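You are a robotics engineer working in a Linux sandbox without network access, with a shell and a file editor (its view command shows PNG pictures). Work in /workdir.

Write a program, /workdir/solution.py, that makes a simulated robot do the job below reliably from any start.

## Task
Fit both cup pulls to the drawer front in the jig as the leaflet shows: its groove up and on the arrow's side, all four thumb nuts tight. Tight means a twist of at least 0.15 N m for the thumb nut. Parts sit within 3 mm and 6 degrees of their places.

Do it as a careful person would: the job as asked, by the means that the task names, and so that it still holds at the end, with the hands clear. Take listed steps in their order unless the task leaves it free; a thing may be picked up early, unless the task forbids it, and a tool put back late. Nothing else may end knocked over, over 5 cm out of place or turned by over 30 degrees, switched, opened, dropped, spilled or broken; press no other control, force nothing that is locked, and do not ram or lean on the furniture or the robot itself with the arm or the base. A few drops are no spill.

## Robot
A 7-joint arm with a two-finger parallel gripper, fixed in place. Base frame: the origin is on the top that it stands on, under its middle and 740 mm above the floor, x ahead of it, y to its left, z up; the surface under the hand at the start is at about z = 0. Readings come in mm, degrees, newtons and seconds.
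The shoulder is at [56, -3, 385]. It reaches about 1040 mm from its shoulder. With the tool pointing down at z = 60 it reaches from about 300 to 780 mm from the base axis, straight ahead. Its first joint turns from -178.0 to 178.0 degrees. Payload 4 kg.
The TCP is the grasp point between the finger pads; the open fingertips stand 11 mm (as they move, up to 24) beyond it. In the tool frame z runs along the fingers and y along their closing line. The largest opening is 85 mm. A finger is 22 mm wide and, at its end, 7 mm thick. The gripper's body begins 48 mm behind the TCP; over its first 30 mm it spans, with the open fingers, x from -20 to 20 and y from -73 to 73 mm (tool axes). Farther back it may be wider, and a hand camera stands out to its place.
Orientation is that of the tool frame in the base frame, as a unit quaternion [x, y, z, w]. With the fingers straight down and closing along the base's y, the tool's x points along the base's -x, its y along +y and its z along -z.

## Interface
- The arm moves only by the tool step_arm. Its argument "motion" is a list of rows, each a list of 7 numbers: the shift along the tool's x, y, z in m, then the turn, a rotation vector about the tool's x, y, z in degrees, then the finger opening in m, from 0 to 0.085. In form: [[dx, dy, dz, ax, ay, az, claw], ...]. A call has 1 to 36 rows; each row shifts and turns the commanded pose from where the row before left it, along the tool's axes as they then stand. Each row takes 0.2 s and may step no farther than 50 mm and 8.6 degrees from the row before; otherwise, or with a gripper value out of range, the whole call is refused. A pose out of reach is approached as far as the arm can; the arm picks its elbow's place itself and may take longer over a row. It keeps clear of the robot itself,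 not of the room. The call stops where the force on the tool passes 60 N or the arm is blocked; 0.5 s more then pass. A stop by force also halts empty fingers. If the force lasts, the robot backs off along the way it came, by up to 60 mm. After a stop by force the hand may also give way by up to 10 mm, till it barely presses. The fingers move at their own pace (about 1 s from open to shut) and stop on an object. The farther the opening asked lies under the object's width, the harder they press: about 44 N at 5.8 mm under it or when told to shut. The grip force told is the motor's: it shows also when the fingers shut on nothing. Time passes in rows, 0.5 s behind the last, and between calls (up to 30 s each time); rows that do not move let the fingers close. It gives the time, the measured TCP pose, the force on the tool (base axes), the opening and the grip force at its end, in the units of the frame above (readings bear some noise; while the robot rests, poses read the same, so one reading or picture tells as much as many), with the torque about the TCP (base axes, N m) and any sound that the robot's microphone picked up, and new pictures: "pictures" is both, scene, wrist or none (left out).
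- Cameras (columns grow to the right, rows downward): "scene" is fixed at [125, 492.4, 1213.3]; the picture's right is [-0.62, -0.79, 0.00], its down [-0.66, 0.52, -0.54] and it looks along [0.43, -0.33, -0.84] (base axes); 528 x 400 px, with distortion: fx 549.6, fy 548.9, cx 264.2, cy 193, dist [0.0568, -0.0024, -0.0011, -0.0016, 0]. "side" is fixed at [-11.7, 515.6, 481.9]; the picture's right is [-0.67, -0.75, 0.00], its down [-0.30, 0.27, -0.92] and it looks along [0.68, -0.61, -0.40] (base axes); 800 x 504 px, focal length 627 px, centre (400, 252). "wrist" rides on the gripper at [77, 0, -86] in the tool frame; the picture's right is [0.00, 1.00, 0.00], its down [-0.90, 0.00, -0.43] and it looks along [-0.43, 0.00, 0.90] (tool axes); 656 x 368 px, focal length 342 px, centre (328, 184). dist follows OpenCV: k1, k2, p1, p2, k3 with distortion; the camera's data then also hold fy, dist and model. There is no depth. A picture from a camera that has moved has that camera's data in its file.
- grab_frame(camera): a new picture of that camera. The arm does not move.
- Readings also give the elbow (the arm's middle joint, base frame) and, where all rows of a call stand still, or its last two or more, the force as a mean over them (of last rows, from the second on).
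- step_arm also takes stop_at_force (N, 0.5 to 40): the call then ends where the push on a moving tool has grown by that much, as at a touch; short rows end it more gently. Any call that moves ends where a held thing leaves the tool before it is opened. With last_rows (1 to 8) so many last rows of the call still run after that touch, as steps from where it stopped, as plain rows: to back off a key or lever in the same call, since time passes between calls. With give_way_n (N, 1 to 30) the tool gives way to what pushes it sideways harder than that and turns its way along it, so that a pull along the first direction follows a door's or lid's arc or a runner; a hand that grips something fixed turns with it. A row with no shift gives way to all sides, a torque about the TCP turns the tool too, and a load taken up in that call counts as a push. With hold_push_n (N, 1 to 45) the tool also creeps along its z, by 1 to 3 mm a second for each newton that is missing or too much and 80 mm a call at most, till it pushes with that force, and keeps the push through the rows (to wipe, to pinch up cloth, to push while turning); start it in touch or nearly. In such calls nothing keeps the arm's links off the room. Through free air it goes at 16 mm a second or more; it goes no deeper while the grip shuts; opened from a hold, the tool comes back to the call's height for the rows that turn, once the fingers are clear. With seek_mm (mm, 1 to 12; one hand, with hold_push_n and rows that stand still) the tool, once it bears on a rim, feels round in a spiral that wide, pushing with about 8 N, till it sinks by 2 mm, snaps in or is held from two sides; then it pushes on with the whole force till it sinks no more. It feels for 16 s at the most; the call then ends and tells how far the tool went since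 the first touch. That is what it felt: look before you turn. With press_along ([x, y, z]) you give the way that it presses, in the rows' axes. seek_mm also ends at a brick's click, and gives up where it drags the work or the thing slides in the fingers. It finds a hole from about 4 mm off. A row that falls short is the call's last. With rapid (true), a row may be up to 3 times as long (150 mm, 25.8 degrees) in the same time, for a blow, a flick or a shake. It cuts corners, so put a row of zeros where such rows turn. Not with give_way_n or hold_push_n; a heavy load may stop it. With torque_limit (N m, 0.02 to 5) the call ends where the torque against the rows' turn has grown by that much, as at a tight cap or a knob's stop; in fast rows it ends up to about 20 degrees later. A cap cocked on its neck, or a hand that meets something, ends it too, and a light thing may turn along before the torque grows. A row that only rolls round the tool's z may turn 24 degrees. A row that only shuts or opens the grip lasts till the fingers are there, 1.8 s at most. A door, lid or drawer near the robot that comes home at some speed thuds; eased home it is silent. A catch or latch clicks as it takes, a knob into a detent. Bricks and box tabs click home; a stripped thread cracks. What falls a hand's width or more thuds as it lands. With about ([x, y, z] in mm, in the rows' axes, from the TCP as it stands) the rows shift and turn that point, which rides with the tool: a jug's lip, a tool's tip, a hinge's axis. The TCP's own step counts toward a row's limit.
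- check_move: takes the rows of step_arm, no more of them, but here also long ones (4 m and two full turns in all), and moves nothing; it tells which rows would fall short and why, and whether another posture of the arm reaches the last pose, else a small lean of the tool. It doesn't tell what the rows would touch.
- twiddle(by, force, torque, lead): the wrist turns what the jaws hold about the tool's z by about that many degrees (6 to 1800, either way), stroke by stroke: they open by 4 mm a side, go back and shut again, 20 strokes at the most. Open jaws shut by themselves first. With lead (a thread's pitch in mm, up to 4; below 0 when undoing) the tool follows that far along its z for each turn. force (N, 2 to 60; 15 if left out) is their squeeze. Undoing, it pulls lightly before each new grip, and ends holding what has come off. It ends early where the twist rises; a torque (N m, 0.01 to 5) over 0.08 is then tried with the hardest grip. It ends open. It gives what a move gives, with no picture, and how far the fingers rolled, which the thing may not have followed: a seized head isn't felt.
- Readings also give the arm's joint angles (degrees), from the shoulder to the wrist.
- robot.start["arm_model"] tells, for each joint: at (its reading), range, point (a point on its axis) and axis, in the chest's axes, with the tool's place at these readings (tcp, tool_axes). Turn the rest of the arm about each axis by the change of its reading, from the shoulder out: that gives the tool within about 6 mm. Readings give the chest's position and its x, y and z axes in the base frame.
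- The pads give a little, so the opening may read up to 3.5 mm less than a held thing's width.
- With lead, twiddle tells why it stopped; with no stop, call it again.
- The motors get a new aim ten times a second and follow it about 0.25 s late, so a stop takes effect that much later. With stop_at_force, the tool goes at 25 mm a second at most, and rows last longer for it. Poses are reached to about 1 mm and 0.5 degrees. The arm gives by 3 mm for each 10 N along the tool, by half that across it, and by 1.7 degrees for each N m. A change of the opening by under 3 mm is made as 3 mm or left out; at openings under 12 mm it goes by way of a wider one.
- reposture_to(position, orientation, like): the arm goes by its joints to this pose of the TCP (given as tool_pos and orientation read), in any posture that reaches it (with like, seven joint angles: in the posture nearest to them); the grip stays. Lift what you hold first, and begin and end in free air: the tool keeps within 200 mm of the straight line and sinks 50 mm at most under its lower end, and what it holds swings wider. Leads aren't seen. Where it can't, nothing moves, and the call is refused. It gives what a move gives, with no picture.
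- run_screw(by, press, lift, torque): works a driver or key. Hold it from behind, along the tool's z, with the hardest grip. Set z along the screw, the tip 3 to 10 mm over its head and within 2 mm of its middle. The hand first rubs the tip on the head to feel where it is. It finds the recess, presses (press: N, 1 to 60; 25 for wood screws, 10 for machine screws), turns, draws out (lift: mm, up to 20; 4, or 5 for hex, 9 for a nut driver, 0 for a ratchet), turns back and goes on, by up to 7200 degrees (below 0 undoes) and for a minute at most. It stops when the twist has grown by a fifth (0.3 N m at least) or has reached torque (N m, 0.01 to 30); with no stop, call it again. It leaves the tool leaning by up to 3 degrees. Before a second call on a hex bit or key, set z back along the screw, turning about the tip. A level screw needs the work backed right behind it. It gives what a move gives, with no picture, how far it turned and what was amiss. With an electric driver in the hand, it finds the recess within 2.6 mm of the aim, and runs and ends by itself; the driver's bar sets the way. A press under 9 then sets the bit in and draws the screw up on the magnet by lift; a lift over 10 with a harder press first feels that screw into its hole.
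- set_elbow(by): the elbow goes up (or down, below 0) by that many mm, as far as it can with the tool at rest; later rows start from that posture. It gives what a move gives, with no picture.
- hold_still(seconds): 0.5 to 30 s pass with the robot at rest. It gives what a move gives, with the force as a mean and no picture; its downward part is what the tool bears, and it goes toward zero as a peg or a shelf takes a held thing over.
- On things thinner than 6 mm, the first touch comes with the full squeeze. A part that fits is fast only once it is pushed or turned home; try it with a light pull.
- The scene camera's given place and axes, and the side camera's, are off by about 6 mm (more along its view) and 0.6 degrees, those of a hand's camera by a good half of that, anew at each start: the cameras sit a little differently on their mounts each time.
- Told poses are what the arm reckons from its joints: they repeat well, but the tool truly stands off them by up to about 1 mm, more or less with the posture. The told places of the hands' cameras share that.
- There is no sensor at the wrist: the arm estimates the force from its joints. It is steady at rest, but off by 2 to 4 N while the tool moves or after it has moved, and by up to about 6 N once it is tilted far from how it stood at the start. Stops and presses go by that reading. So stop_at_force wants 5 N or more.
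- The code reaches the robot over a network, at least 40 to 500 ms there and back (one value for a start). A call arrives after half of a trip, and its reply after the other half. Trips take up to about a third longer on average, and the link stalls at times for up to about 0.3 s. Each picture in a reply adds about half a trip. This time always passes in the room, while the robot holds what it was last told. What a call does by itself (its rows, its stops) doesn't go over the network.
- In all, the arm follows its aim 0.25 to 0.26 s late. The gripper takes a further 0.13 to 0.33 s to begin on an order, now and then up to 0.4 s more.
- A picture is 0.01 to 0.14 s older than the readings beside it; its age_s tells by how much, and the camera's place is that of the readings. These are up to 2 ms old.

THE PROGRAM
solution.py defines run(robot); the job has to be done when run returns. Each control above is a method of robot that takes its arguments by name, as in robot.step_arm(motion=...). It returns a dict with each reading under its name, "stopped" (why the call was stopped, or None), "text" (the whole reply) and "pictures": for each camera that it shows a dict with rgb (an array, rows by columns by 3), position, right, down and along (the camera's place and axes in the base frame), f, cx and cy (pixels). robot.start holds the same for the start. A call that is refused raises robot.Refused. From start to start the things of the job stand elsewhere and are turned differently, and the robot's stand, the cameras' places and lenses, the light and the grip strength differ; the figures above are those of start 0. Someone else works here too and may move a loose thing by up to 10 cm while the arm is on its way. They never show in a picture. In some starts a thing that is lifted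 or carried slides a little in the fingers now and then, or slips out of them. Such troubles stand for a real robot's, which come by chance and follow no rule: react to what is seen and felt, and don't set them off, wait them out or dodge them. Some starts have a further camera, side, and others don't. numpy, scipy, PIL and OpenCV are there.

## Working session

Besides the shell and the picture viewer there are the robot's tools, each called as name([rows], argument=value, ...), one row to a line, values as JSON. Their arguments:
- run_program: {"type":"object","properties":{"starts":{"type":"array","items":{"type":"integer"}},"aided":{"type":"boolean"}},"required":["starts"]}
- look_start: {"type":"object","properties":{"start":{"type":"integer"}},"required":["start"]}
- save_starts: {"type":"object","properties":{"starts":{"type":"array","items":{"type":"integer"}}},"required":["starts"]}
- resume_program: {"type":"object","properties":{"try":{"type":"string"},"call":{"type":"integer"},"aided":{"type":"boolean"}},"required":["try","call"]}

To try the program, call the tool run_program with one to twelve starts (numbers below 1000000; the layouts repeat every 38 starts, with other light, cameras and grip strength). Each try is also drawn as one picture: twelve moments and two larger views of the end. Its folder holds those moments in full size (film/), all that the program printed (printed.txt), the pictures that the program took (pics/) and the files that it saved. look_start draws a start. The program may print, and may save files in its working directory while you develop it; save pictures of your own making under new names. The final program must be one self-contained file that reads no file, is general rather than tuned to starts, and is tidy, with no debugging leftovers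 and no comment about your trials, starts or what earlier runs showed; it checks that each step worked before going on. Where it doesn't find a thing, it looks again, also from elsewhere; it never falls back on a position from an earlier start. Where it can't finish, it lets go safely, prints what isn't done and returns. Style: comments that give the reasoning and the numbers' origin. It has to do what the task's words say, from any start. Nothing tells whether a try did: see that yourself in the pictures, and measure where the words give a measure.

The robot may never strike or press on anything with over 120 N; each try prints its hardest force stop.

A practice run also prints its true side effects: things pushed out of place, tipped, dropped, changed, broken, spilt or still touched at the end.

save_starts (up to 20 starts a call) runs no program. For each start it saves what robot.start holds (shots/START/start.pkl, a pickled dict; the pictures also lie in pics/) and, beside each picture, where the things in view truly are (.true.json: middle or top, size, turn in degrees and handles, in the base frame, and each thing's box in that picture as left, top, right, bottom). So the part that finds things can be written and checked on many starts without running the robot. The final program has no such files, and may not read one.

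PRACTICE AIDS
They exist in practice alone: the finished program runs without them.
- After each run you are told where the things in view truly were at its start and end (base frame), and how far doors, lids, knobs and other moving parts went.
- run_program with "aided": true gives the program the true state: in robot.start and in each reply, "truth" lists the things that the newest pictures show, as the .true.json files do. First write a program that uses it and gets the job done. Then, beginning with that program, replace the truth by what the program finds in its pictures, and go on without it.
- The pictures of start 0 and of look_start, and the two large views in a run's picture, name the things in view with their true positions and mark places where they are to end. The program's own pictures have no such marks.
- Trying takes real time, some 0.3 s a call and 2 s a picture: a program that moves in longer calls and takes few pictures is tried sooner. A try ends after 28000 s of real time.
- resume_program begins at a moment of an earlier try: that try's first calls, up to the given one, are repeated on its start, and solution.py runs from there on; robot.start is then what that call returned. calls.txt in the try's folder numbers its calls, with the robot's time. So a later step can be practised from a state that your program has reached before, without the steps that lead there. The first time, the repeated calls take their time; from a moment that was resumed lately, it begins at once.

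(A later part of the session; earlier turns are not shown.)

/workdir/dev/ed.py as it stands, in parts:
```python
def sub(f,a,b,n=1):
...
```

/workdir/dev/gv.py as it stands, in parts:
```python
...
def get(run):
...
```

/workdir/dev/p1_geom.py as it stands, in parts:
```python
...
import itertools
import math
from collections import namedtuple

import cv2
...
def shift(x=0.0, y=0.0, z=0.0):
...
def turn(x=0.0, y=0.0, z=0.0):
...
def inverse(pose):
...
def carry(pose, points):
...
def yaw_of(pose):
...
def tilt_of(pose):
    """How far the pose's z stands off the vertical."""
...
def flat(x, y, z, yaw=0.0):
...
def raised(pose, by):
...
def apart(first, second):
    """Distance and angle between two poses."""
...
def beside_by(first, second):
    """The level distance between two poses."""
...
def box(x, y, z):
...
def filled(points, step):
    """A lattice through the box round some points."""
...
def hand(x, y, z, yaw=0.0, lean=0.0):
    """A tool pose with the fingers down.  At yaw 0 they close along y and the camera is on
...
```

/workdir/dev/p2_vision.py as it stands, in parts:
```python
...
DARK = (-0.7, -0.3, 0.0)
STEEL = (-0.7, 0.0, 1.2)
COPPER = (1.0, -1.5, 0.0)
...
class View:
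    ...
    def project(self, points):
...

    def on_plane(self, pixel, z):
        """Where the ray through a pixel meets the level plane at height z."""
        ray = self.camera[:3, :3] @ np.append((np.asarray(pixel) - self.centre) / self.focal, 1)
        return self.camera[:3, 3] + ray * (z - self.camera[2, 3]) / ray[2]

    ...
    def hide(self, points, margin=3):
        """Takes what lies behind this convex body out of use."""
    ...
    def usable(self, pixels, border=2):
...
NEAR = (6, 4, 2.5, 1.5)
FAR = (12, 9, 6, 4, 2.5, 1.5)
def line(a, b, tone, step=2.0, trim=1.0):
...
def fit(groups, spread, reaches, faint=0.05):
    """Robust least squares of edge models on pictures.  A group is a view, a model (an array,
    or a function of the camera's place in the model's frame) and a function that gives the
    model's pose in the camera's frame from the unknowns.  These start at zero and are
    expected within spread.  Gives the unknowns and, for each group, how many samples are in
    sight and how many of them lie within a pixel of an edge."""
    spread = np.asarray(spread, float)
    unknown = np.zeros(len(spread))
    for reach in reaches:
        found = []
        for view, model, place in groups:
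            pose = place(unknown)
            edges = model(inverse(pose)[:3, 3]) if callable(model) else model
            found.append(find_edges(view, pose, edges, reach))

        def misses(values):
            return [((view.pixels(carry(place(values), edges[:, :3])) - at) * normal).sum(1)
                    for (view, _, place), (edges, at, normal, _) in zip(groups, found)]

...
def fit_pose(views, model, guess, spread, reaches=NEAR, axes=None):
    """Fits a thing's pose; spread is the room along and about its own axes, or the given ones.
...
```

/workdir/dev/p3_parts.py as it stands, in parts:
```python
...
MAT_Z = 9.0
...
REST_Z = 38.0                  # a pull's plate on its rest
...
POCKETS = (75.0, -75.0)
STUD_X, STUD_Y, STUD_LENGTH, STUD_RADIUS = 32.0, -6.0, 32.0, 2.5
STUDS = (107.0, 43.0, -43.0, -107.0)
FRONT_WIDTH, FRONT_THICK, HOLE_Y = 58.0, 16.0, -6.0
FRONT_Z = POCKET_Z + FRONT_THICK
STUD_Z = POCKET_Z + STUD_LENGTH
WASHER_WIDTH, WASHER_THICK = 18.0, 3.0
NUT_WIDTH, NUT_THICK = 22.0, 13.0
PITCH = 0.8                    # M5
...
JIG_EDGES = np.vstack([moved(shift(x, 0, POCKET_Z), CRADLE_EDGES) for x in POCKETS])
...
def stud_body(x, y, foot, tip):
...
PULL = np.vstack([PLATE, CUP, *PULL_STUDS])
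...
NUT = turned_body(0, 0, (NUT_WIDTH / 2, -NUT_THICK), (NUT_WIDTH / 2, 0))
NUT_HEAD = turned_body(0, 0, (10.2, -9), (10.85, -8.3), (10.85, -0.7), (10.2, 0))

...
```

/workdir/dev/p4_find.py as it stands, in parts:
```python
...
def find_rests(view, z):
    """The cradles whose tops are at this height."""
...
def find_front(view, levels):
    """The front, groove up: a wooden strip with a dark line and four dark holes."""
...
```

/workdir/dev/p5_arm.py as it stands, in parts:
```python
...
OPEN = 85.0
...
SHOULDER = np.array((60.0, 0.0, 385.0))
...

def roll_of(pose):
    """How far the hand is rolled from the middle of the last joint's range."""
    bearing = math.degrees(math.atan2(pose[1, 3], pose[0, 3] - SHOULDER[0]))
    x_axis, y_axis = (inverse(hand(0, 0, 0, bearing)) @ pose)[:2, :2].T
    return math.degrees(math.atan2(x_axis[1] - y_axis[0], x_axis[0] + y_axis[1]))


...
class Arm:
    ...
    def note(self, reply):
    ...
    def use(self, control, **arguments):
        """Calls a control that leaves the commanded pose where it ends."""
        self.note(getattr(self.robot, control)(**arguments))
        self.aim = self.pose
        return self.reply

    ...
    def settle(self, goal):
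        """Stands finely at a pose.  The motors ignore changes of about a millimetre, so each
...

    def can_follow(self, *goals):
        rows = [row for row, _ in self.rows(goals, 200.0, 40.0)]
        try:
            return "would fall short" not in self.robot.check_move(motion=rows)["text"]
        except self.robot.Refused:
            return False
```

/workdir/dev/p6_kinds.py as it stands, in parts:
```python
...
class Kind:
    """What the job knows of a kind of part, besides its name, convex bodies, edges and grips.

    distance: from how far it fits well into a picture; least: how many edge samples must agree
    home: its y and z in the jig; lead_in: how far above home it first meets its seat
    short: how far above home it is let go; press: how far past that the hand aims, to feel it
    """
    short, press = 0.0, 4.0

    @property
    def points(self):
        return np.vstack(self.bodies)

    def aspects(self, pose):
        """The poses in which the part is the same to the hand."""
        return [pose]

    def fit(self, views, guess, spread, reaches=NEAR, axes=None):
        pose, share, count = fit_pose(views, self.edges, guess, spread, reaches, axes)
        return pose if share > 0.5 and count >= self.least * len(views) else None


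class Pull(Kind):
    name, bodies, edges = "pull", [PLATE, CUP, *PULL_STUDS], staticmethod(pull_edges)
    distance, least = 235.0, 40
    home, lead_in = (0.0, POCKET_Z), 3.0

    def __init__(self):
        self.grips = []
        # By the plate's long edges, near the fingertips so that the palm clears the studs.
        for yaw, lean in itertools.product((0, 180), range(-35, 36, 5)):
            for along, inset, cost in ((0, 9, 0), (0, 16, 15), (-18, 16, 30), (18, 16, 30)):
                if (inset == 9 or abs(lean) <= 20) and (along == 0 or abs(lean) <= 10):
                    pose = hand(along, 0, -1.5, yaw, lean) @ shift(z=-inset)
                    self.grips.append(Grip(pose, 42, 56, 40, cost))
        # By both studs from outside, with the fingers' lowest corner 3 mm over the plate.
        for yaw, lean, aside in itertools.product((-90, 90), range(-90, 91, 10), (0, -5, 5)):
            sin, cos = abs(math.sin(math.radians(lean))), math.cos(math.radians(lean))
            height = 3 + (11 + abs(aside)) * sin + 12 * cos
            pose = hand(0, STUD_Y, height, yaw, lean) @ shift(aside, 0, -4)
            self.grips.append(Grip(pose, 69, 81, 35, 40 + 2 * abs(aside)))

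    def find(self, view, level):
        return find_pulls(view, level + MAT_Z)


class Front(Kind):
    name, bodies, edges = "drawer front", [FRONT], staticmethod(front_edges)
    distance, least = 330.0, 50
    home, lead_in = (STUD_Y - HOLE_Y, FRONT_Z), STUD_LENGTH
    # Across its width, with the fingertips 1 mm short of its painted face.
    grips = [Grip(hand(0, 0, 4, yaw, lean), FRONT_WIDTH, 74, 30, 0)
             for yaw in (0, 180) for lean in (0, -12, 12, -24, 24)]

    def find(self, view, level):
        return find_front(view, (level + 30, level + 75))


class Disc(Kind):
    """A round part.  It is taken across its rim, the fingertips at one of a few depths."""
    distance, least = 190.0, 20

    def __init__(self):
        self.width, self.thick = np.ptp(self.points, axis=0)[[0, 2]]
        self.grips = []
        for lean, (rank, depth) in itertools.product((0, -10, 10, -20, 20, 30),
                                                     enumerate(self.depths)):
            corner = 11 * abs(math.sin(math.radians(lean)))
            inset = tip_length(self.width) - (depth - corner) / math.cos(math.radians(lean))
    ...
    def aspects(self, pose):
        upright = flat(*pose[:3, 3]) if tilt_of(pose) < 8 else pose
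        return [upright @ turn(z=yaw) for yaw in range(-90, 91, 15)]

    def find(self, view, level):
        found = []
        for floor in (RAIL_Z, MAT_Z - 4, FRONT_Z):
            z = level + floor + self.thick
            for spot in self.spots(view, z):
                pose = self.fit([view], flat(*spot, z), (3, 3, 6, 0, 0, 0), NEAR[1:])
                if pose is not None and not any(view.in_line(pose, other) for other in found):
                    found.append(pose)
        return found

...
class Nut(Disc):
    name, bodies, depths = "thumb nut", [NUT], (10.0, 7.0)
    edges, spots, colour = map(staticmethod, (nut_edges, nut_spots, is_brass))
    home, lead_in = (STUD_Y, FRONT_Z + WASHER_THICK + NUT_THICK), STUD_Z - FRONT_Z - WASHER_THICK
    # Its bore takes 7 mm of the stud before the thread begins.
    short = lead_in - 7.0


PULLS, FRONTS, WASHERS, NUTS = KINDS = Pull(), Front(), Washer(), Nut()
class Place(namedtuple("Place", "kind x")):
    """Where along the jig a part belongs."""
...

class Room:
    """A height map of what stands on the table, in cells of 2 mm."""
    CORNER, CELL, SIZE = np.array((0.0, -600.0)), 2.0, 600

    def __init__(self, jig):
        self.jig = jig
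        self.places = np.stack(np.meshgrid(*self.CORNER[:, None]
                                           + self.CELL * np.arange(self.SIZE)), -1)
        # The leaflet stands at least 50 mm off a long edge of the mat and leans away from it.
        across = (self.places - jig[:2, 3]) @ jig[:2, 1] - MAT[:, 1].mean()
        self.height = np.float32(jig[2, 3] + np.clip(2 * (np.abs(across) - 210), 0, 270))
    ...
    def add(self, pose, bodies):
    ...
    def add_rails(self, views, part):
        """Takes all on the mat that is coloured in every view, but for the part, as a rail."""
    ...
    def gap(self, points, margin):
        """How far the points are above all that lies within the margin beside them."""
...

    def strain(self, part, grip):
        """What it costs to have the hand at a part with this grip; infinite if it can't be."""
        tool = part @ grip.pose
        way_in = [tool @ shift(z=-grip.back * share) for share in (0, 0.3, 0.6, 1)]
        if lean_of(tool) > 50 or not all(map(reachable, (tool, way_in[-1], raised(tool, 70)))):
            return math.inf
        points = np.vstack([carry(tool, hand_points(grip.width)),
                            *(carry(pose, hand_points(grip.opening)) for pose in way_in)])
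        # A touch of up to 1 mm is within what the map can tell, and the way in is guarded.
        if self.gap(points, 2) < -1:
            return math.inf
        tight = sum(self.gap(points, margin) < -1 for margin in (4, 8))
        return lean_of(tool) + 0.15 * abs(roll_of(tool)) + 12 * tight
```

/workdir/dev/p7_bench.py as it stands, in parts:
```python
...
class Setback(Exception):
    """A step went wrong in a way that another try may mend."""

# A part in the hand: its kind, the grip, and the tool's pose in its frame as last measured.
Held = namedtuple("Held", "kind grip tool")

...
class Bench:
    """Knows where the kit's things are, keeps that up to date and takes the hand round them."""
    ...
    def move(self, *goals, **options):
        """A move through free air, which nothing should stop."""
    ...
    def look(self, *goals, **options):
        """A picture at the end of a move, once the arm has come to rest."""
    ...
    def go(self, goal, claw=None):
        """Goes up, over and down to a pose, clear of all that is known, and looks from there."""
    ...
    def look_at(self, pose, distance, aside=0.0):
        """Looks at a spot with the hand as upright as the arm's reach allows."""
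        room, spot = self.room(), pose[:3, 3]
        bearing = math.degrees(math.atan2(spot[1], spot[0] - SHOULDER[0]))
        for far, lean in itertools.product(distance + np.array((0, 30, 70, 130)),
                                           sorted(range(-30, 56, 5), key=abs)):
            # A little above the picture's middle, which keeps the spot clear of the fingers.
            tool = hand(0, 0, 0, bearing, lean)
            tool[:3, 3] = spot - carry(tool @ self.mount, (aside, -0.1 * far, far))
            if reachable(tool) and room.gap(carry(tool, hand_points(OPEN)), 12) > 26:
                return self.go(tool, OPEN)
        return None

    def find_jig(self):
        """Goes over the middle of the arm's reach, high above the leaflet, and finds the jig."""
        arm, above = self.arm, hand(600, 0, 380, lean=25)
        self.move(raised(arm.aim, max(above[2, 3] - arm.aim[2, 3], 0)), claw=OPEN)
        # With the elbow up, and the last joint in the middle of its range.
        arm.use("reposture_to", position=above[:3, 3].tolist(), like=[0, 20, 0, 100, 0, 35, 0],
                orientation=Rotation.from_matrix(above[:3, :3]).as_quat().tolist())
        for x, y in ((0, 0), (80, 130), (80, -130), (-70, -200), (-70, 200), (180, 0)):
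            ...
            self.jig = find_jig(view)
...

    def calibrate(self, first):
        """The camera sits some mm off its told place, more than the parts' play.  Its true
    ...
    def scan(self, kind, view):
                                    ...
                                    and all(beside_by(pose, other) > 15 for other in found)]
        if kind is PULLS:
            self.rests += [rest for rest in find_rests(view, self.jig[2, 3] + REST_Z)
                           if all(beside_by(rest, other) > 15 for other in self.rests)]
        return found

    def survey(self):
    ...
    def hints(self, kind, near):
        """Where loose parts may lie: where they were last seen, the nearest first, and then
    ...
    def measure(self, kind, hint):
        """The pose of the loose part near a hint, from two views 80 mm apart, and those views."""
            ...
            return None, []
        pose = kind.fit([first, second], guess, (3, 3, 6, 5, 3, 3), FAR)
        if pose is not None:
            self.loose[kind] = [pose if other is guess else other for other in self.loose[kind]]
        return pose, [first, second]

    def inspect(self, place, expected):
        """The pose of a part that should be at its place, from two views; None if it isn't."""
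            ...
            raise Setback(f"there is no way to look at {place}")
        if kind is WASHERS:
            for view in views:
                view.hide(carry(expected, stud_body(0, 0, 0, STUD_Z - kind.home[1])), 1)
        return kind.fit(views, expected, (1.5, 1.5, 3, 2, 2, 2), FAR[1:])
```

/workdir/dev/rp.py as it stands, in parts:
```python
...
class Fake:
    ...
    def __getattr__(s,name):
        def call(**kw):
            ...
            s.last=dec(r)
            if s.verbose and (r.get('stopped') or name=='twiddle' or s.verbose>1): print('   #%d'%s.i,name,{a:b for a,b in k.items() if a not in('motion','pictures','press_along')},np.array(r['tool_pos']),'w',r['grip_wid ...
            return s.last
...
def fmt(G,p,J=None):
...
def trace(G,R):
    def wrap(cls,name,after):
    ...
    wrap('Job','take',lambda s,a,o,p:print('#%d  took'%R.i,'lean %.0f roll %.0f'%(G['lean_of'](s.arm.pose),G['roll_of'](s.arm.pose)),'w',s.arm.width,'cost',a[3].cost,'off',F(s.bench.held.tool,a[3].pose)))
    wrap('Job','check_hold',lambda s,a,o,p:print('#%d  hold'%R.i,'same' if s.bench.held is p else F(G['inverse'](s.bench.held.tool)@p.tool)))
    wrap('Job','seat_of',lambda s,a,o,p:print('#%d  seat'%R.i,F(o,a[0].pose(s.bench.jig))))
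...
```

View /workdir/v/a.png

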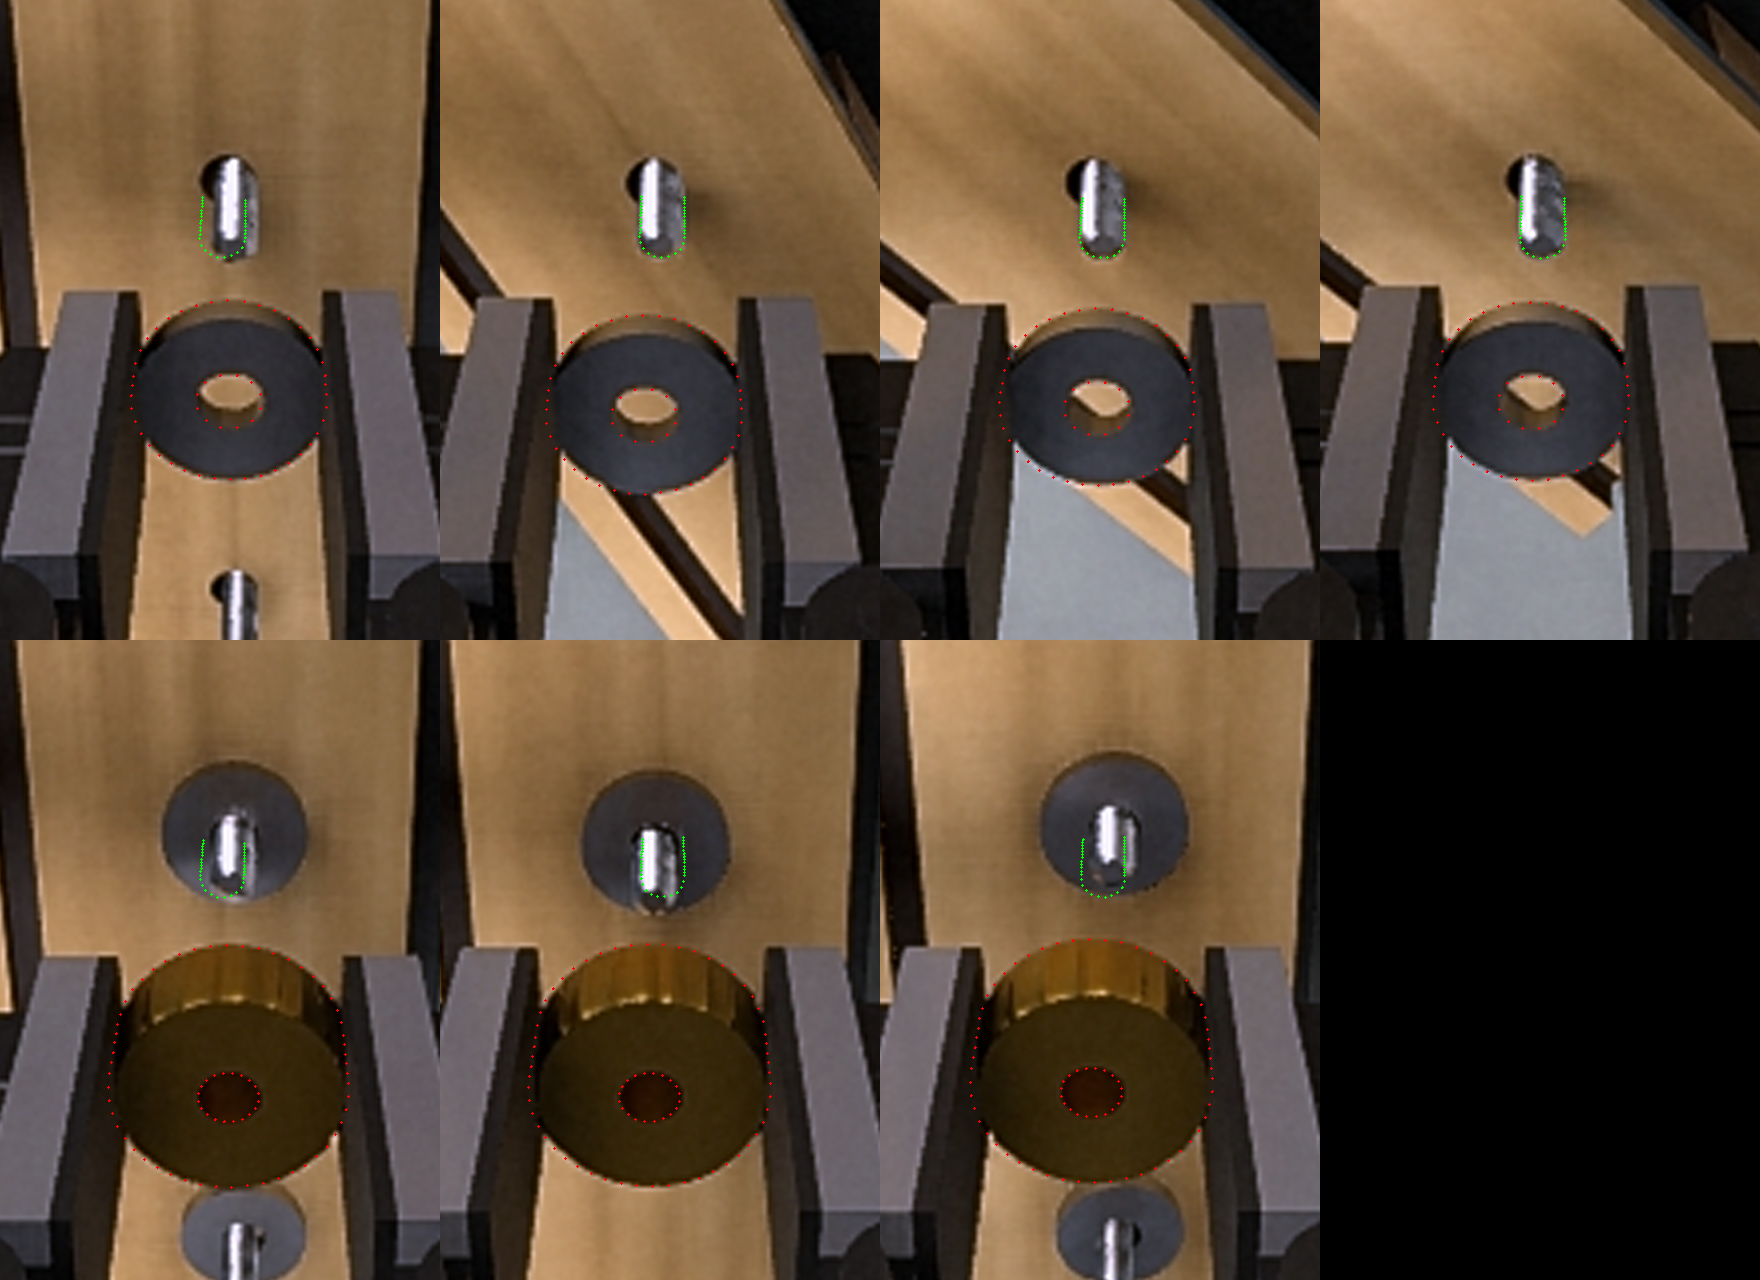

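```bash
cd /workdir/dev; python - <<'E'
from ed import sub
sub('p2_vision.py','STEEL = (-0.7, 0.0, 1.2)','STEEL = (-1.0, 0.0, 1.0)')
sub('p2_vision.py','''    def on_plane(self, pixel, z):''','''    def tells_apart(self, first, second, points):
        """Whether a body looks different at two poses, by more than a fit's own error."""
        here, there = (self.project(carry(pose, points)) for pose in (first, second))
        seen = self.usable(here) | self.usable(there)
        return seen.any() and np.linalg.norm(here - there, axis=1)[seen].mean() > 2

    def on_plane(self, pixel, z):''')
sub('p5_arm.py','''def roll_of(pose):
    """How far the hand is rolled from the middle of the last joint's range."""
    bearing = math.degrees(math.atan2(pose[1, 3], pose[0, 3] - SHOULDER[0]))
    x_axis, y_axis = (inverse(hand(0, 0, 0, bearing)) @ pose)[:2, :2].T''','''def bearing_of(pose):
    return math.degrees(math.atan2(pose[1, 3], pose[0, 3] - SHOULDER[0]))


def roll_of(pose):
    """How far the hand is rolled from the middle of the last joint's range."""
    x_axis, y_axis = (inverse(hand(0, 0, 0, bearing_of(pose))) @ pose)[:2, :2].T''')
sub('p5_arm.py','''

    def can_follow(self, *goals):
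        rows = [row for row, _ in self.rows(goals, 200.0, 40.0)]
        try:
            return "would fall short" not in self.robot.check_move(motion=rows)["text"]
        except self.robot.Refused:
            return False
''','\n')
sub('p5_arm.py','''        self.note(getattr(self.robot, control)(**arguments))
        self.aim = self.pose
''','''        self.note(getattr(self.robot, control)(**arguments))
        self.aim, self.claw = self.pose, min(self.width, OPEN)
''')
sub('p6_kinds.py','''    def fit(self, views, guess, spread, reaches=NEAR, axes=None):
        pose, share, count = fit_pose(views, self.edges, guess, spread, reaches, axes)
        return pose if share > 0.5 and count >= self.least * len(views) else None
''','''    def fit(self, views, guess, spread, reaches=NEAR, axes=None, sure=0.5):
        pose, share, count = fit_pose(views, self.edges, guess, spread, reaches, axes)
        return pose if share > sure and count >= self.least * len(views) else None

    def levelled(self, views, pose):
        """A part that seems level within the fit's error is taken to be so, and fitted anew."""
        if pose is None or tilt_of(pose) > self.tilt_error:
            return pose
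        return fit_pose(views, self.edges, flat(*pose[:3, 3], yaw_of(pose)), (1, 1, 1, 0, 0, 1))[0]
''')
sub('p6_kinds.py','    distance, least = 235.0, 40','    distance, least, tilt_error = 235.0, 40, 5.0')
sub('p6_kinds.py','    distance, least = 330.0, 50','    distance, least, tilt_error = 330.0, 50, 2.5')
sub('p6_kinds.py','    distance, least = 190.0, 20','    distance, least, tilt_error = 190.0, 20, 6.0')
sub('p6_kinds.py','''        upright = flat(*pose[:3, 3]) if tilt_of(pose) < 8 else pose
        return [upright @ turn(z=yaw) for yaw in range(-90, 91, 15)]''','''        return [pose @ turn(z=yaw - yaw_of(pose)) for yaw in range(-90, 91, 15)]''')
sub('p6_kinds.py','''(3, 3, 6, 0, 0, 0), NEAR[1:])
''','''(3, 3, 6, 0, 0, 0), NEAR[1:], sure=0.62)
''')
sub('p6_kinds.py','''        found = []
        for floor in''','''        """In deep shadow half of the samples agree by chance, so more than that must."""
        found = []
        for floor in''')
sub('p6_kinds.py','''    def fit(self, views, guess, spread, reaches=NEAR, axes=None):
        """The outline alone is too common, so the face's colour has to agree as well."""
        pose = super().fit(views, guess, spread, reaches, axes)''','''    def fit(self, views, *arguments, **options):
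        """The outline alone is too common, so the face's colour has to agree as well."""
        pose = super().fit(views, *arguments, **options)''')
sub('p6_kinds.py','''    # Its bore takes 7 mm of the stud before the thread begins.
    short = lead_in - 7.0''','''    # Its bore takes 7.5 mm of the stud before the thread begins.
    short = lead_in - 7.5''')
sub('p6_kinds.py','def strain(self, part, grip):','def strain(self, part, grip, margins=()):')
sub('p6_kinds.py','for margin in (4, 8))','for margin in margins)')
sub('p6_kinds.py','''        """What it costs to have the hand at a part with this grip; infinite if it can't be."""''','''        """What it costs to have the hand at a part with this grip; infinite if it can't be.
        Each margin that the hand doesn't keep adds to it."""''')

sub('p7_bench.py','''# A part in the hand: its kind, the grip, and the tool's pose in its frame as last measured.
Held = namedtuple("Held", "kind grip tool")''','''# A part in the hand: its kind, the grip, the tool's pose in its frame, and where it lay.
Held = namedtuple("Held", "kind grip tool origin")''')
sub('p7_bench.py','''        room, spot = self.room(), pose[:3, 3]
        bearing = math.degrees(math.atan2(spot[1], spot[0] - SHOULDER[0]))
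''','''        room = self.room()
''')
sub('p7_bench.py','''            tool = hand(0, 0, 0, bearing, lean)
            tool[:3, 3] = spot - carry''','''            tool = hand(0, 0, 0, bearing_of(pose), lean)
            tool[:3, 3] = pose[:3, 3] - carry''')
s=open('p7_bench.py').read()
a=s.index('    def find_jig(self):'); b=s.index('    def calibrate(self, first):')
s=s[:a]+'''    def overlook(self):
        """Pictures from high above the leaflet: over the middle of the arm's reach, then round
        about it.  The arm gets there with its elbow up and its last joint in mid range."""
        arm, above = self.arm, hand(600, 0, 380, lean=25)
        self.move(raised(arm.pose, max(above[2, 3] - arm.pose[2, 3], 0)))
        arm.use("reposture_to", position=above[:3, 3].tolist(), like=[0, 20, 0, 100, 0, 35, 0],
                orientation=Rotation.from_matrix(above[:3, :3]).as_quat().tolist())
        for x, y in ((0, 0), (80, 130), (80, -130), (-70, -200), (-70, 200), (180, 0)):
            yield self.look(shift(x, y) @ above, claw=OPEN)

    def find_jig(self):
        for view in self.overlook():
            self.jig = find_jig(view)
            if self.jig is not None:
                return view
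        raise Setback("the jig isn't to be seen")

    def follow_jig(self):
        """The jig stands loose.  If it has been shifted, all that is in it has gone along."""
        front = self.fitted.get(FRONT_PLACE)
        old, edges = (self.jig, JIG_EDGES) if front is None else (front, front_edges)
        for view in self.overlook():
            new = find_jig(view) if front is None else next(iter(find_front(view, [old[2, 3]])), None)
            if new is not None:
                guess = flat(*new[:2, 3], old[2, 3], yaw_of(old) + wrap(yaw_of(new) - yaw_of(old), 180))
                new = fit_pose([view], edges, guess, (3, 3, 0, 0, 0, 1))[0]
                if beside_by(new, old) > 3 or apart(new, old)[1] > 1.5:
                    change = new @ inverse(flat(*old[:3, 3], yaw_of(old)))
                    self.jig = change @ self.jig
                    self.fitted = {place: change @ pose for place, pose in self.fitted.items()}
                return

'''+s[b:]
open('p7_bench.py','w').write(s)
sub('p7_bench.py','''        if kind is PULLS:
            self.rests += [rest for rest in find_rests(view, self.jig[2, 3] + REST_Z)
                           if all(beside_by(rest, other) > 15 for other in self.rests)]''','''        if kind is PULLS:
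            # The jig's own cradles look the same, only higher.
            known = [*self.rests, *(self.jig @ shift(x) for x in (*POCKETS, 0))]
            self.rests += [rest for rest in find_rests(view, self.jig[2, 3] + REST_Z)
                           if all(beside_by(rest, other) > 70 for other in known)]''')
sub('p7_bench.py','''        pose = kind.fit([first, second], guess, (3, 3, 6, 5, 3, 3), FAR)
        if pose is not None:
            self.loose[kind] = [pose if other is guess else other for other in self.loose[kind]]
        return pose, [first, second]''','''        views = [first, second]
        pose = kind.levelled(views, kind.fit(views, guess, (3, 3, 6, 5, 3, 3), FAR))
        if pose is not None:
            self.loose[kind] = [pose if other is guess else other for other in self.loose[kind]]
        return pose, views''')
sub('p7_bench.py','''        if kind is WASHERS:
            for view in views:
                view.hide(carry(expected, stud_body(0, 0, 0, STUD_Z - kind.home[1])), 1)
        return kind.fit(views, expected, (1.5, 1.5, 3, 2, 2, 2), FAR[1:])''','''        if kind is WASHERS:
            for view in views:
                view.hide(carry(expected, STUD_OVER_WASHER), 1)
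        return kind.levelled(views, kind.fit(views, expected, (1.5, 1.5, 3, 2, 2, 2), FAR[1:]))''')
sub('p3_parts.py','''NUT_HEAD =''','''STUD_OVER_WASHER = stud_body(0, 0, 0, STUD_Z - FRONT_Z - WASHER_THICK)
NUT_HEAD =''')
sub('p6_kinds.py','''

class Room:''','''

# In the leaflet's order.
PLACES = [*(Place(PULLS, x) for x in POCKETS), FRONT_PLACE := Place(FRONTS, 0.0),
          *(Place(WASHERS, x) for x in STUDS), *(Place(NUTS, x) for x in STUDS)]


class Room:''')
sub('p1_geom.py','import math\n','import math\nimport re\n')
E
cat > p8_job.py <<'E'


# ------------------------------------------------------------------ the job

TRIES = 7
TOUCH = 6.0       # N; the arm's estimate of the force is off by up to 4 N
TWIST = 0.25      # N m; the task's 0.15, and 0.1 by which the arm's estimate may be off


class Job:
    def __init__(self, robot):
        self.bench = Bench(robot)
        self.arm = self.bench.arm
        self.tight = set()

    # -------------------------------------------------------------- taking a part

    def choose_grip(self, kind, pose, views, place):
        """The least strained way to take a part and bring it home: the part's aspect, the grip,
        its pose at the end and whether that is its home.  A pull that lies too askew for that
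        is brought to a free spot of the mat in a better stance."""
        room = self.bench.room(without=pose)
        room.add_rails(views, carry(pose, kind.points))
        takes = [(grip.cost + room.strain(part, grip, (4, 8)), part, grip)
                 for grip in kind.grips for part in kind.aspects(pose)]
        takes = sorted((take for take in takes if take[0] < math.inf), key=lambda take: take[0])
        homes = [(0, home) for home in kind.aspects(raised(place.pose(self.bench.jig), kind.short))]
        for ends in (homes, self.spare_spots(kind, room)):
            ways = [(cost + extra + room.strain(end, grip), part, grip, end)
                    for cost, part, grip in takes[:24] for extra, end in ends]
            cost, *way = min(ways, key=lambda way: way[0], default=(math.inf,))
            if cost < math.inf:
                return *way, ends is homes
        return None

    def spare_spots(self, kind, room):
        """Poses in which a pull may be laid on the mat, each with how much it is disliked."""
        jig, spots = self.bench.jig, []
        if kind is PULLS:
            for x, yaw, roll in itertools.product((-120, 0, 120), (0, 90, 180, -90),
                                                  (25, 45, -10, -40, 70, 100)):
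                pose = jig @ flat(x, 112, 0, yaw) @ turn(x=roll)
                pose = raised(pose, jig[2, 3] + MAT_Z - carry(pose, PULL)[:, 2].min())
                if room.gap(carry(pose, filled(PULL, 8)) * (1, 1, 0), 12) > -MAT_Z - 5:
                    spots.append((3 * abs(roll - 25), pose))
        return spots

    def reach_for(self, kind, pose, tool, grip):
        """Brings the open fingers round a part; gives how far the tool stands off its aim."""
        bench, arm = self.bench, self.arm
        before = tool @ shift(z=-grip.back)
        view = bench.go(before, grip.opening)
        # A last look from close by, since it may have been moved while the arm was on its way.
        seen = kind.fit([view], pose, (2, 2, 0, 0, 0, 2), FAR[1:], flat(*pose[:3, 3]))
        if seen is None or beside_by(seen, pose) > 3:
            raise Setback(f"the {kind.name} is no longer where it was")
        tool = shift(*(seen - pose)[:3, 3]) @ tool
        arm.move(tool @ shift(z=2 - grip.back), tool, step=5, still=1, stop_at_force=TOUCH)
        off = (inverse(tool) @ arm.pose)[:3, 3]
        if off[2] < -2:
            bench.move(before, step=8)
            raise Setback(f"the fingers met something on their way to the {kind.name}")
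        return off

    def take(self, kind, pose, part, grip):
        bench, arm = self.bench, self.arm
        off = self.reach_for(kind, pose, part @ grip.pose, grip)
        # The pads give by up to 3.5 mm.
        if not -4 < arm.grip(0) - grip.width < 2:
            arm.grip(grip.opening)
            bench.move(arm.pose @ shift(z=-grip.back), step=8)
            raise Setback(f"the fingers didn't close on the {kind.name} as meant")
        bench.loose[kind] = [other for other in bench.loose[kind] if other is not pose]
        # The fingers have centred it between them.
        bench.held = Held(kind, grip, grip.pose @ shift(off[0], 0, off[2]), part)
        bench.move(raised(arm.aim, 12), step=4)

    def fetch(self, place):
        """Takes a loose part for a place; gives the pose that it is to have there."""
        bench, kind = self.bench, place.kind
        for _ in range(4):
            for hint in itertools.islice(bench.hints(kind, place.pose(bench.jig)), 20):
                pose, views = bench.measure(kind, hint)
                way = None if pose is None else self.choose_grip(kind, pose, views, place)
                if way:
                    break
            else:
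                raise Setback(f"no loose {kind.name} can be found and taken")
            part, grip, end, home = way
            self.take(kind, pose, part, grip)
            if home:
                return end
            self.lay_down(end)
        raise Setback(f"the {kind.name} doesn't come to lie so that it can be fitted")

    def has_slipped_out(self):
        return self.arm.width < self.bench.held.grip.width - 6

    def check_hold(self, view=None):
        """Makes sure of the held part and, with a picture, measures how it lies in the hand.
        Between flat pads it can only slide along them and turn about the closing line."""
        bench, held = self.bench, self.bench.held
        if self.has_slipped_out():
            raise Setback(f"the {held.kind.name} has slipped out of the fingers")
        if view:
            guess = view.tool @ inverse(held.tool)
            axes = shift(*(guess - view.tool)[:3, 3]) @ view.tool
            pose = held.kind.fit([view], guess, held.kind.slide, FAR, axes)
            if pose is not None and view.tells_apart(pose, guess, held.kind.points):
                bench.held = held._replace(tool=inverse(pose) @ view.tool)
            view.hide(carry(view.tool @ inverse(bench.held.tool), held.kind.points))

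    # -------------------------------------------------------------- putting it down

    def let_go(self):
        """Opens the fingers and draws them back the way they came; gives the part's pose."""
        bench, held = self.bench, self.bench.held
        pose = self.arm.pose @ inverse(held.tool)
        self.arm.grip(held.grip.opening)
        bench.held = None
        bench.loose[held.kind].append(pose)
        bench.move(self.arm.pose @ shift(z=-held.grip.back), step=8)
        return pose

    def lay_down(self, spot):
        bench = self.bench
        self.check_hold(bench.go(raised(spot @ bench.held.tool, 20)))
        self.arm.move(raised(spot @ bench.held.tool, -4), step=3, stop_at_force=TOUCH)
        self.let_go()

    def seat_of(self, place, view):
        """Where a part's home is right now, from what it is to go on."""
        bench, kind = self.bench, place.kind
        z = place.pose(bench.jig)[2, 3]
        if kind is FRONTS:
            # It hides the studs, so they are taken from where the pulls were seen to sit.
            studs = np.vstack([carry(bench.fitted[Place(PULLS, x)],
                                     box((STUD_X, -STUD_X), (STUD_Y,), (0,))) for x in POCKETS])
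            along = np.array(STUDS) @ studs
            yaw = math.degrees(math.atan2(along[1], along[0]))
            return flat(*studs.mean(0)[:2], z, yaw) @ shift(y=-HOLE_Y)
        if kind is PULLS:
            jig, share, count = fit_pose([view], JIG_EDGES, bench.jig, (2, 2, 0, 0, 0, 0.2), FAR)
            if share > 0.5 and count > 40:
                return place.pose(jig)
        elif kind is WASHERS:
            hole = carry(bench.fitted[FRONT_PLACE], (place.x, HOLE_Y, 0))
            tip = flat(*hole[:2], bench.jig[2, 3] + STUD_Z)
            tip, share, count = fit_pose([view], stud_edges, tip, (2, 2, 0, 0, 0, 0), FAR[1:])
            if share > 0.5 and count > 12:
                return flat(*tip[:2, 3], z)
        else:
            # Against its washer the stud hardly shows, but the washer is centred within 0.5 mm.
            washer = flat(*bench.fitted[Place(WASHERS, place.x)][:2, 3], z - NUT_THICK)
            view.hide(carry(washer, STUD_OVER_WASHER), 2)
            washer = WASHERS.fit([view], washer, (2, 2, 0, 0, 0, 0), FAR[1:])
            if washer is not None:
                return flat(*washer[:2, 3], z)
        raise Setback(f"the seat of {place} isn't where it was")

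    def insert(self, place, end):
        """Lowers the held part into its seat, and feels for the way in if it catches."""
        bench, arm, kind = self.bench, self.arm, place.kind
        caught = kind.lead_in - kind.short
        for _ in range(3):
            # High enough for the camera to see the seat past the part.
            view = bench.go(raised(end @ bench.held.tool, caught + 25))
            self.check_hold(view)
            seat = raised(self.seat_of(place, view), kind.short)
            end = min(kind.aspects(seat), key=lambda aspect: apart(aspect, end)[1])
            tool = end @ bench.held.tool
            if not arm.settle(raised(tool, caught + 4)):
                raise Setback(f"the way to {place} was stopped ({arm.reply['stopped']})")
            arm.move(raised(tool, -kind.press), step=2, stop_at_force=TOUCH)
            self.check_hold()
            if arm.pose[2, 3] - tool[2, 3] > 1.8:
                arm.move(still=2, hold_push_n=TOUCH, seek_mm=3,
                         press_along=(-arm.pose[2, :3]).tolist())
                self.check_hold()
            # What has gone 3 mm down its stud stays there: a nut would lift all with it.
            if arm.pose[2, 3] - tool[2, 3] < max(caught - 3, 1.8):
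                return
            bench.move(raised(arm.pose, 10), step=4)
        raise Setback(f"{place} doesn't go in")

    def fit_part(self, place):
        bench, kind = self.bench, place.kind
        self.insert(place, self.fetch(place))
        left = self.let_go()
        home = place.pose(bench.jig)
        # A nut stays as high as it was let go; the other parts are home by now.
        expected = flat(*left[:2, 3], (left if kind is NUTS else home)[2, 3], yaw_of(home))
        pose = bench.inspect(place, expected)
        if (pose is None or beside_by(pose, home) > 4 or abs(pose[2, 3] - expected[2, 3]) > 2.5
                or tilt_of(pose) > 6):
            raise Setback(f"{place} isn't seen to sit right")
        bench.loose[kind] = [other for other in bench.loose[kind] if other is not left]
        bench.fitted[place] = pose

    # -------------------------------------------------------------- tightening

    def twist(self, place):
        """Turns a nut on its stud until it resists; tells whether that was with twist enough."""
        bench, arm = self.bench, self.arm
        nut, grip = bench.fitted[place], NUTS.grips[0]
        # A stroke rolls the hand by 150 degrees.  It begins half of that off the middle of the
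        # last joint's range, or else the elbow swings far out and drags the work about.
        start = flat(*nut[:3, 3], bearing_of(nut) + 75) @ grip.pose
        self.reach_for(NUTS, nut, start, grip)
        start = arm.aim
        # As far as the thread has to go, and two turns to spare.
        left = 720 + 360 * max(nut[2, 3] - place.pose(bench.jig)[2, 3], 0) / PITCH
        while True:
            reply = arm.use("twiddle", by=float(min(left, 900)), lead=PITCH, torque=TWIST)
            left -= max(reply["fingers rolled"], 100)
            if reply["stopped"] or left < 30:
                break
            start = raised(start, arm.pose[2, 3] - start[2, 3])
            bench.move(start @ turn(z=75), start, still=1)
        arm.grip(grip.opening + 2)
        bench.move(raised(arm.pose, grip.back), step=8)
        # With a weak grip the fingers slip first, and the reply tells at what twist.
        slip = re.search(r"at about ([\d.]+) N m", reply["stopped"] or "")
        return "torque asked" in (reply["stopped"] or "") or bool(slip and float(slip[1]) > 0.21)

    def tighten(self, place):
        """A nut is tight if it resists and is down on its washer; higher up it would be jammed."""
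        bench = self.bench
        self.tight.discard(place)
        resists = self.twist(place)
        home = place.pose(bench.jig)
        nut = bench.inspect(place, flat(*bench.fitted[place][:2, 3], home[2, 3]))
        if nut is not None:
            bench.fitted[place] = nut
        if not resists or nut is None or nut[2, 3] > home[2, 3] + 2.2:
            raise Setback(f"{place} hasn't come tight")
        self.tight.add(place)

    # -------------------------------------------------------------- the whole

    def free_hand(self):
        """A part still held goes back where it lay; one that is lost is sought where it fell."""
        bench, held = self.bench, self.bench.held
        if held and self.has_slipped_out():
            bench.loose[held.kind].append(flat(*self.arm.pose[:2, 3], bench.jig[2, 3] + REST_Z))
            bench.held = None
        elif held:
            self.lay_down(held.origin)

    def persist(self, step, *arguments):
        for attempt in range(TRIES):
            try:
                if attempt and self.bench.jig is not None:
                    self.free_hand()
                    self.bench.follow_jig()
                return step(*arguments)
            except Setback as setback:
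                print(f"Setback: {setback}.")
        raise Setback(f"{TRIES} tries have failed")

    def work(self):
        self.persist(self.bench.survey)
        for place in PLACES:
            self.persist(self.fit_part, place)
            if place.kind is NUTS:
                self.persist(self.tighten, place)
        # The later nuts draw the parts together, which may ease the earlier ones.
        for x in STUDS[:-1]:
            self.persist(self.tighten, Place(NUTS, x))

    def undone(self):
        return [f"{place} is not {'tight' if place in self.bench.fitted else 'fitted'}"
                for place in PLACES
                if place not in (self.tight if place.kind is NUTS else self.bench.fitted)]


def run(robot):
    job = Job(robot)
    try:
        job.work()
    except (Setback, robot.Refused) as trouble:
        print(f"Stopped: {trouble}.")
        try:
            job.free_hand()
        except (Setback, robot.Refused):
            pass
    job.arm.grip(OPEN if job.bench.held else job.arm.claw)
    job.arm.move(raised(job.arm.pose, max(250 - job.arm.pose[2, 3], 0)))
    print("Not done: " + "; ".join(job.undone()) + "." if job.undone() else "Done.")
E
python - <<'E'
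from ed import sub
sub('p6_kinds.py','''    short, press = 0.0, 4.0
''','''    short, press = 0.0, 4.0
    slide = (2, 0.2, 2, 0.5, 3, 0.3)
''')
sub('p6_kinds.py','''    distance, least, tilt_error = 190.0, 20, 6.0
''','''    distance, least, tilt_error = 190.0, 20, 6.0
    slide = (0.3, 0.1, 2, 0.2, 2, 0.2)
''')
sub('rp.py',"    wrap('Job','check_hold',lambda s,a,o,p:print('#%d  hold'%R.i,'same' if s.bench.held is p else F(G['inverse'](s.bench.held.tool)@p.tool)))","    wrap('Job','check_hold',lambda s,a,o,p:s.bench.held is p or print('#%d  SLID'%R.i,F(G['inverse'](s.bench.held.tool)@p.tool)))")
sub('rp.py',"(r['stopped'] or '')[:150]","(r['stopped'] or '').replace('the force on the tool changed by as much as was asked','touch').split('; the comm')[0][:110]")
E
./mk.sh xl.py; cat > h5.py <<'E'
from gv import *
from lib import *
V,J,L=get('017_start1')
for i,x,y in ((98,107,-5.4),(117,43,-5.4),(135,-43,-5.5),(153,-107,-5.5)):
    for dy in (-2,0,2):
        p,sh,c=fit_pose([V(i)],stud_edges,J@shift(x+.5,y+dy,86),(2,2,0,0,0,0),FAR[1:]); print(i,fmt(globals(),p,J),round(sh,2),c,end=' | ')
    print()
for i,x in ((170,107),(208,43),(251,-43)):
    v=V(i); w=J@shift(x,-5.5,73); v.hide(carry(w,STUD_OVER_WASHER),2)
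    print(i,fmt(globals(),WASHERS.fit([v],w,(2,2,0,0,0,0),FAR[1:]),J),fit_pose([v],washer_edges,w,(2,2,0,0,0,0),FAR[1:])[1:])
for (a,b),g in (((59,60),J@shift(-75,0,54)),((42,43),J@shift(75,0,54)),((44,45),J@shift(265,65,38)),((14,15),J@shift(265,-50,38))):
    vs=[V(a),V(b)]; p,sh,c=fit_pose(vs,pull_edges,g,(3,3,6,5,3,3),FAR); print(fmt(globals(),p,g),round(sh,2),fmt(globals(),PULLS.levelled(vs,p),g))
E
python h5.py
```

```text
98 (107.4 -5.9 86.0|-0.0 0.0 -0.0) 0.74 26 | 98 (107.4 -5.9 86.0|-0.0 0.0 -0.0) 0.74 26 | 98 (107.4 -5.9 86.0|-0.0 0.0 -0.0) 0.71 25 | 
117 (43.9 -6.2 86.0|0.0 0.0 -0.0) 0.91 32 | 117 (43.9 -6.1 86.0|-0.0 0.0 -0.0) 0.94 33 | 117 (43.8 -6.2 86.0|-0.0 0.0 -0.0) 0.94 33 | 
135 (-42.8 -6.7 86.0|0.0 -0.0 0.0) 0.94 33 | 135 (-42.8 -6.7 86.0|0.0 -0.0 0.0) 0.94 33 | 135 (-42.8 -6.6 86.0|0.0 -0.0 -0.0) 0.97 34 | 
153 (-106.8 -6.8 86.0|0.0 0.0 -0.0) 0.94 33 | 153 (-106.8 -6.8 86.0|0.0 0.0 -0.0) 0.97 34 | 153 (-106.9 -6.7 86.0|0.0 0.0 -0.0) 0.97 34 | 
170 (107.1 -5.7 73.0|0.0 0.0 0.0) (np.float64(1.0), np.int64(36))
208 (42.1 -4.5 73.0|-0.0 0.0 0.0) (np.float64(0.75), np.int64(27))
251 (-41.9 -6.8 73.0|-0.0 0.0 0.0) (np.float64(0.9736842105263158), np.int64(37))
(-0.4 -0.7 -0.0|0.0 -0.8 0.2) 0.77 (-0.5 -0.7 0.1|0.0 -0.0 0.0)
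(-0.3 -0.1 0.2|0.5 -1.0 0.2) 0.71 (-0.4 -0.1 0.0|0.5 -0.0 0.0)
(0.0 -0.2 0.1|-0.1 0.0 -0.2) 0.88 (0.0 -0.2 0.1|-0.1 -0.0 0.0)
(0.0 0.0 0.2|-0.2 0.2 -0.5) 0.77 (-0.0 0.1 0.2|-0.2 -0.0 0.0)
```

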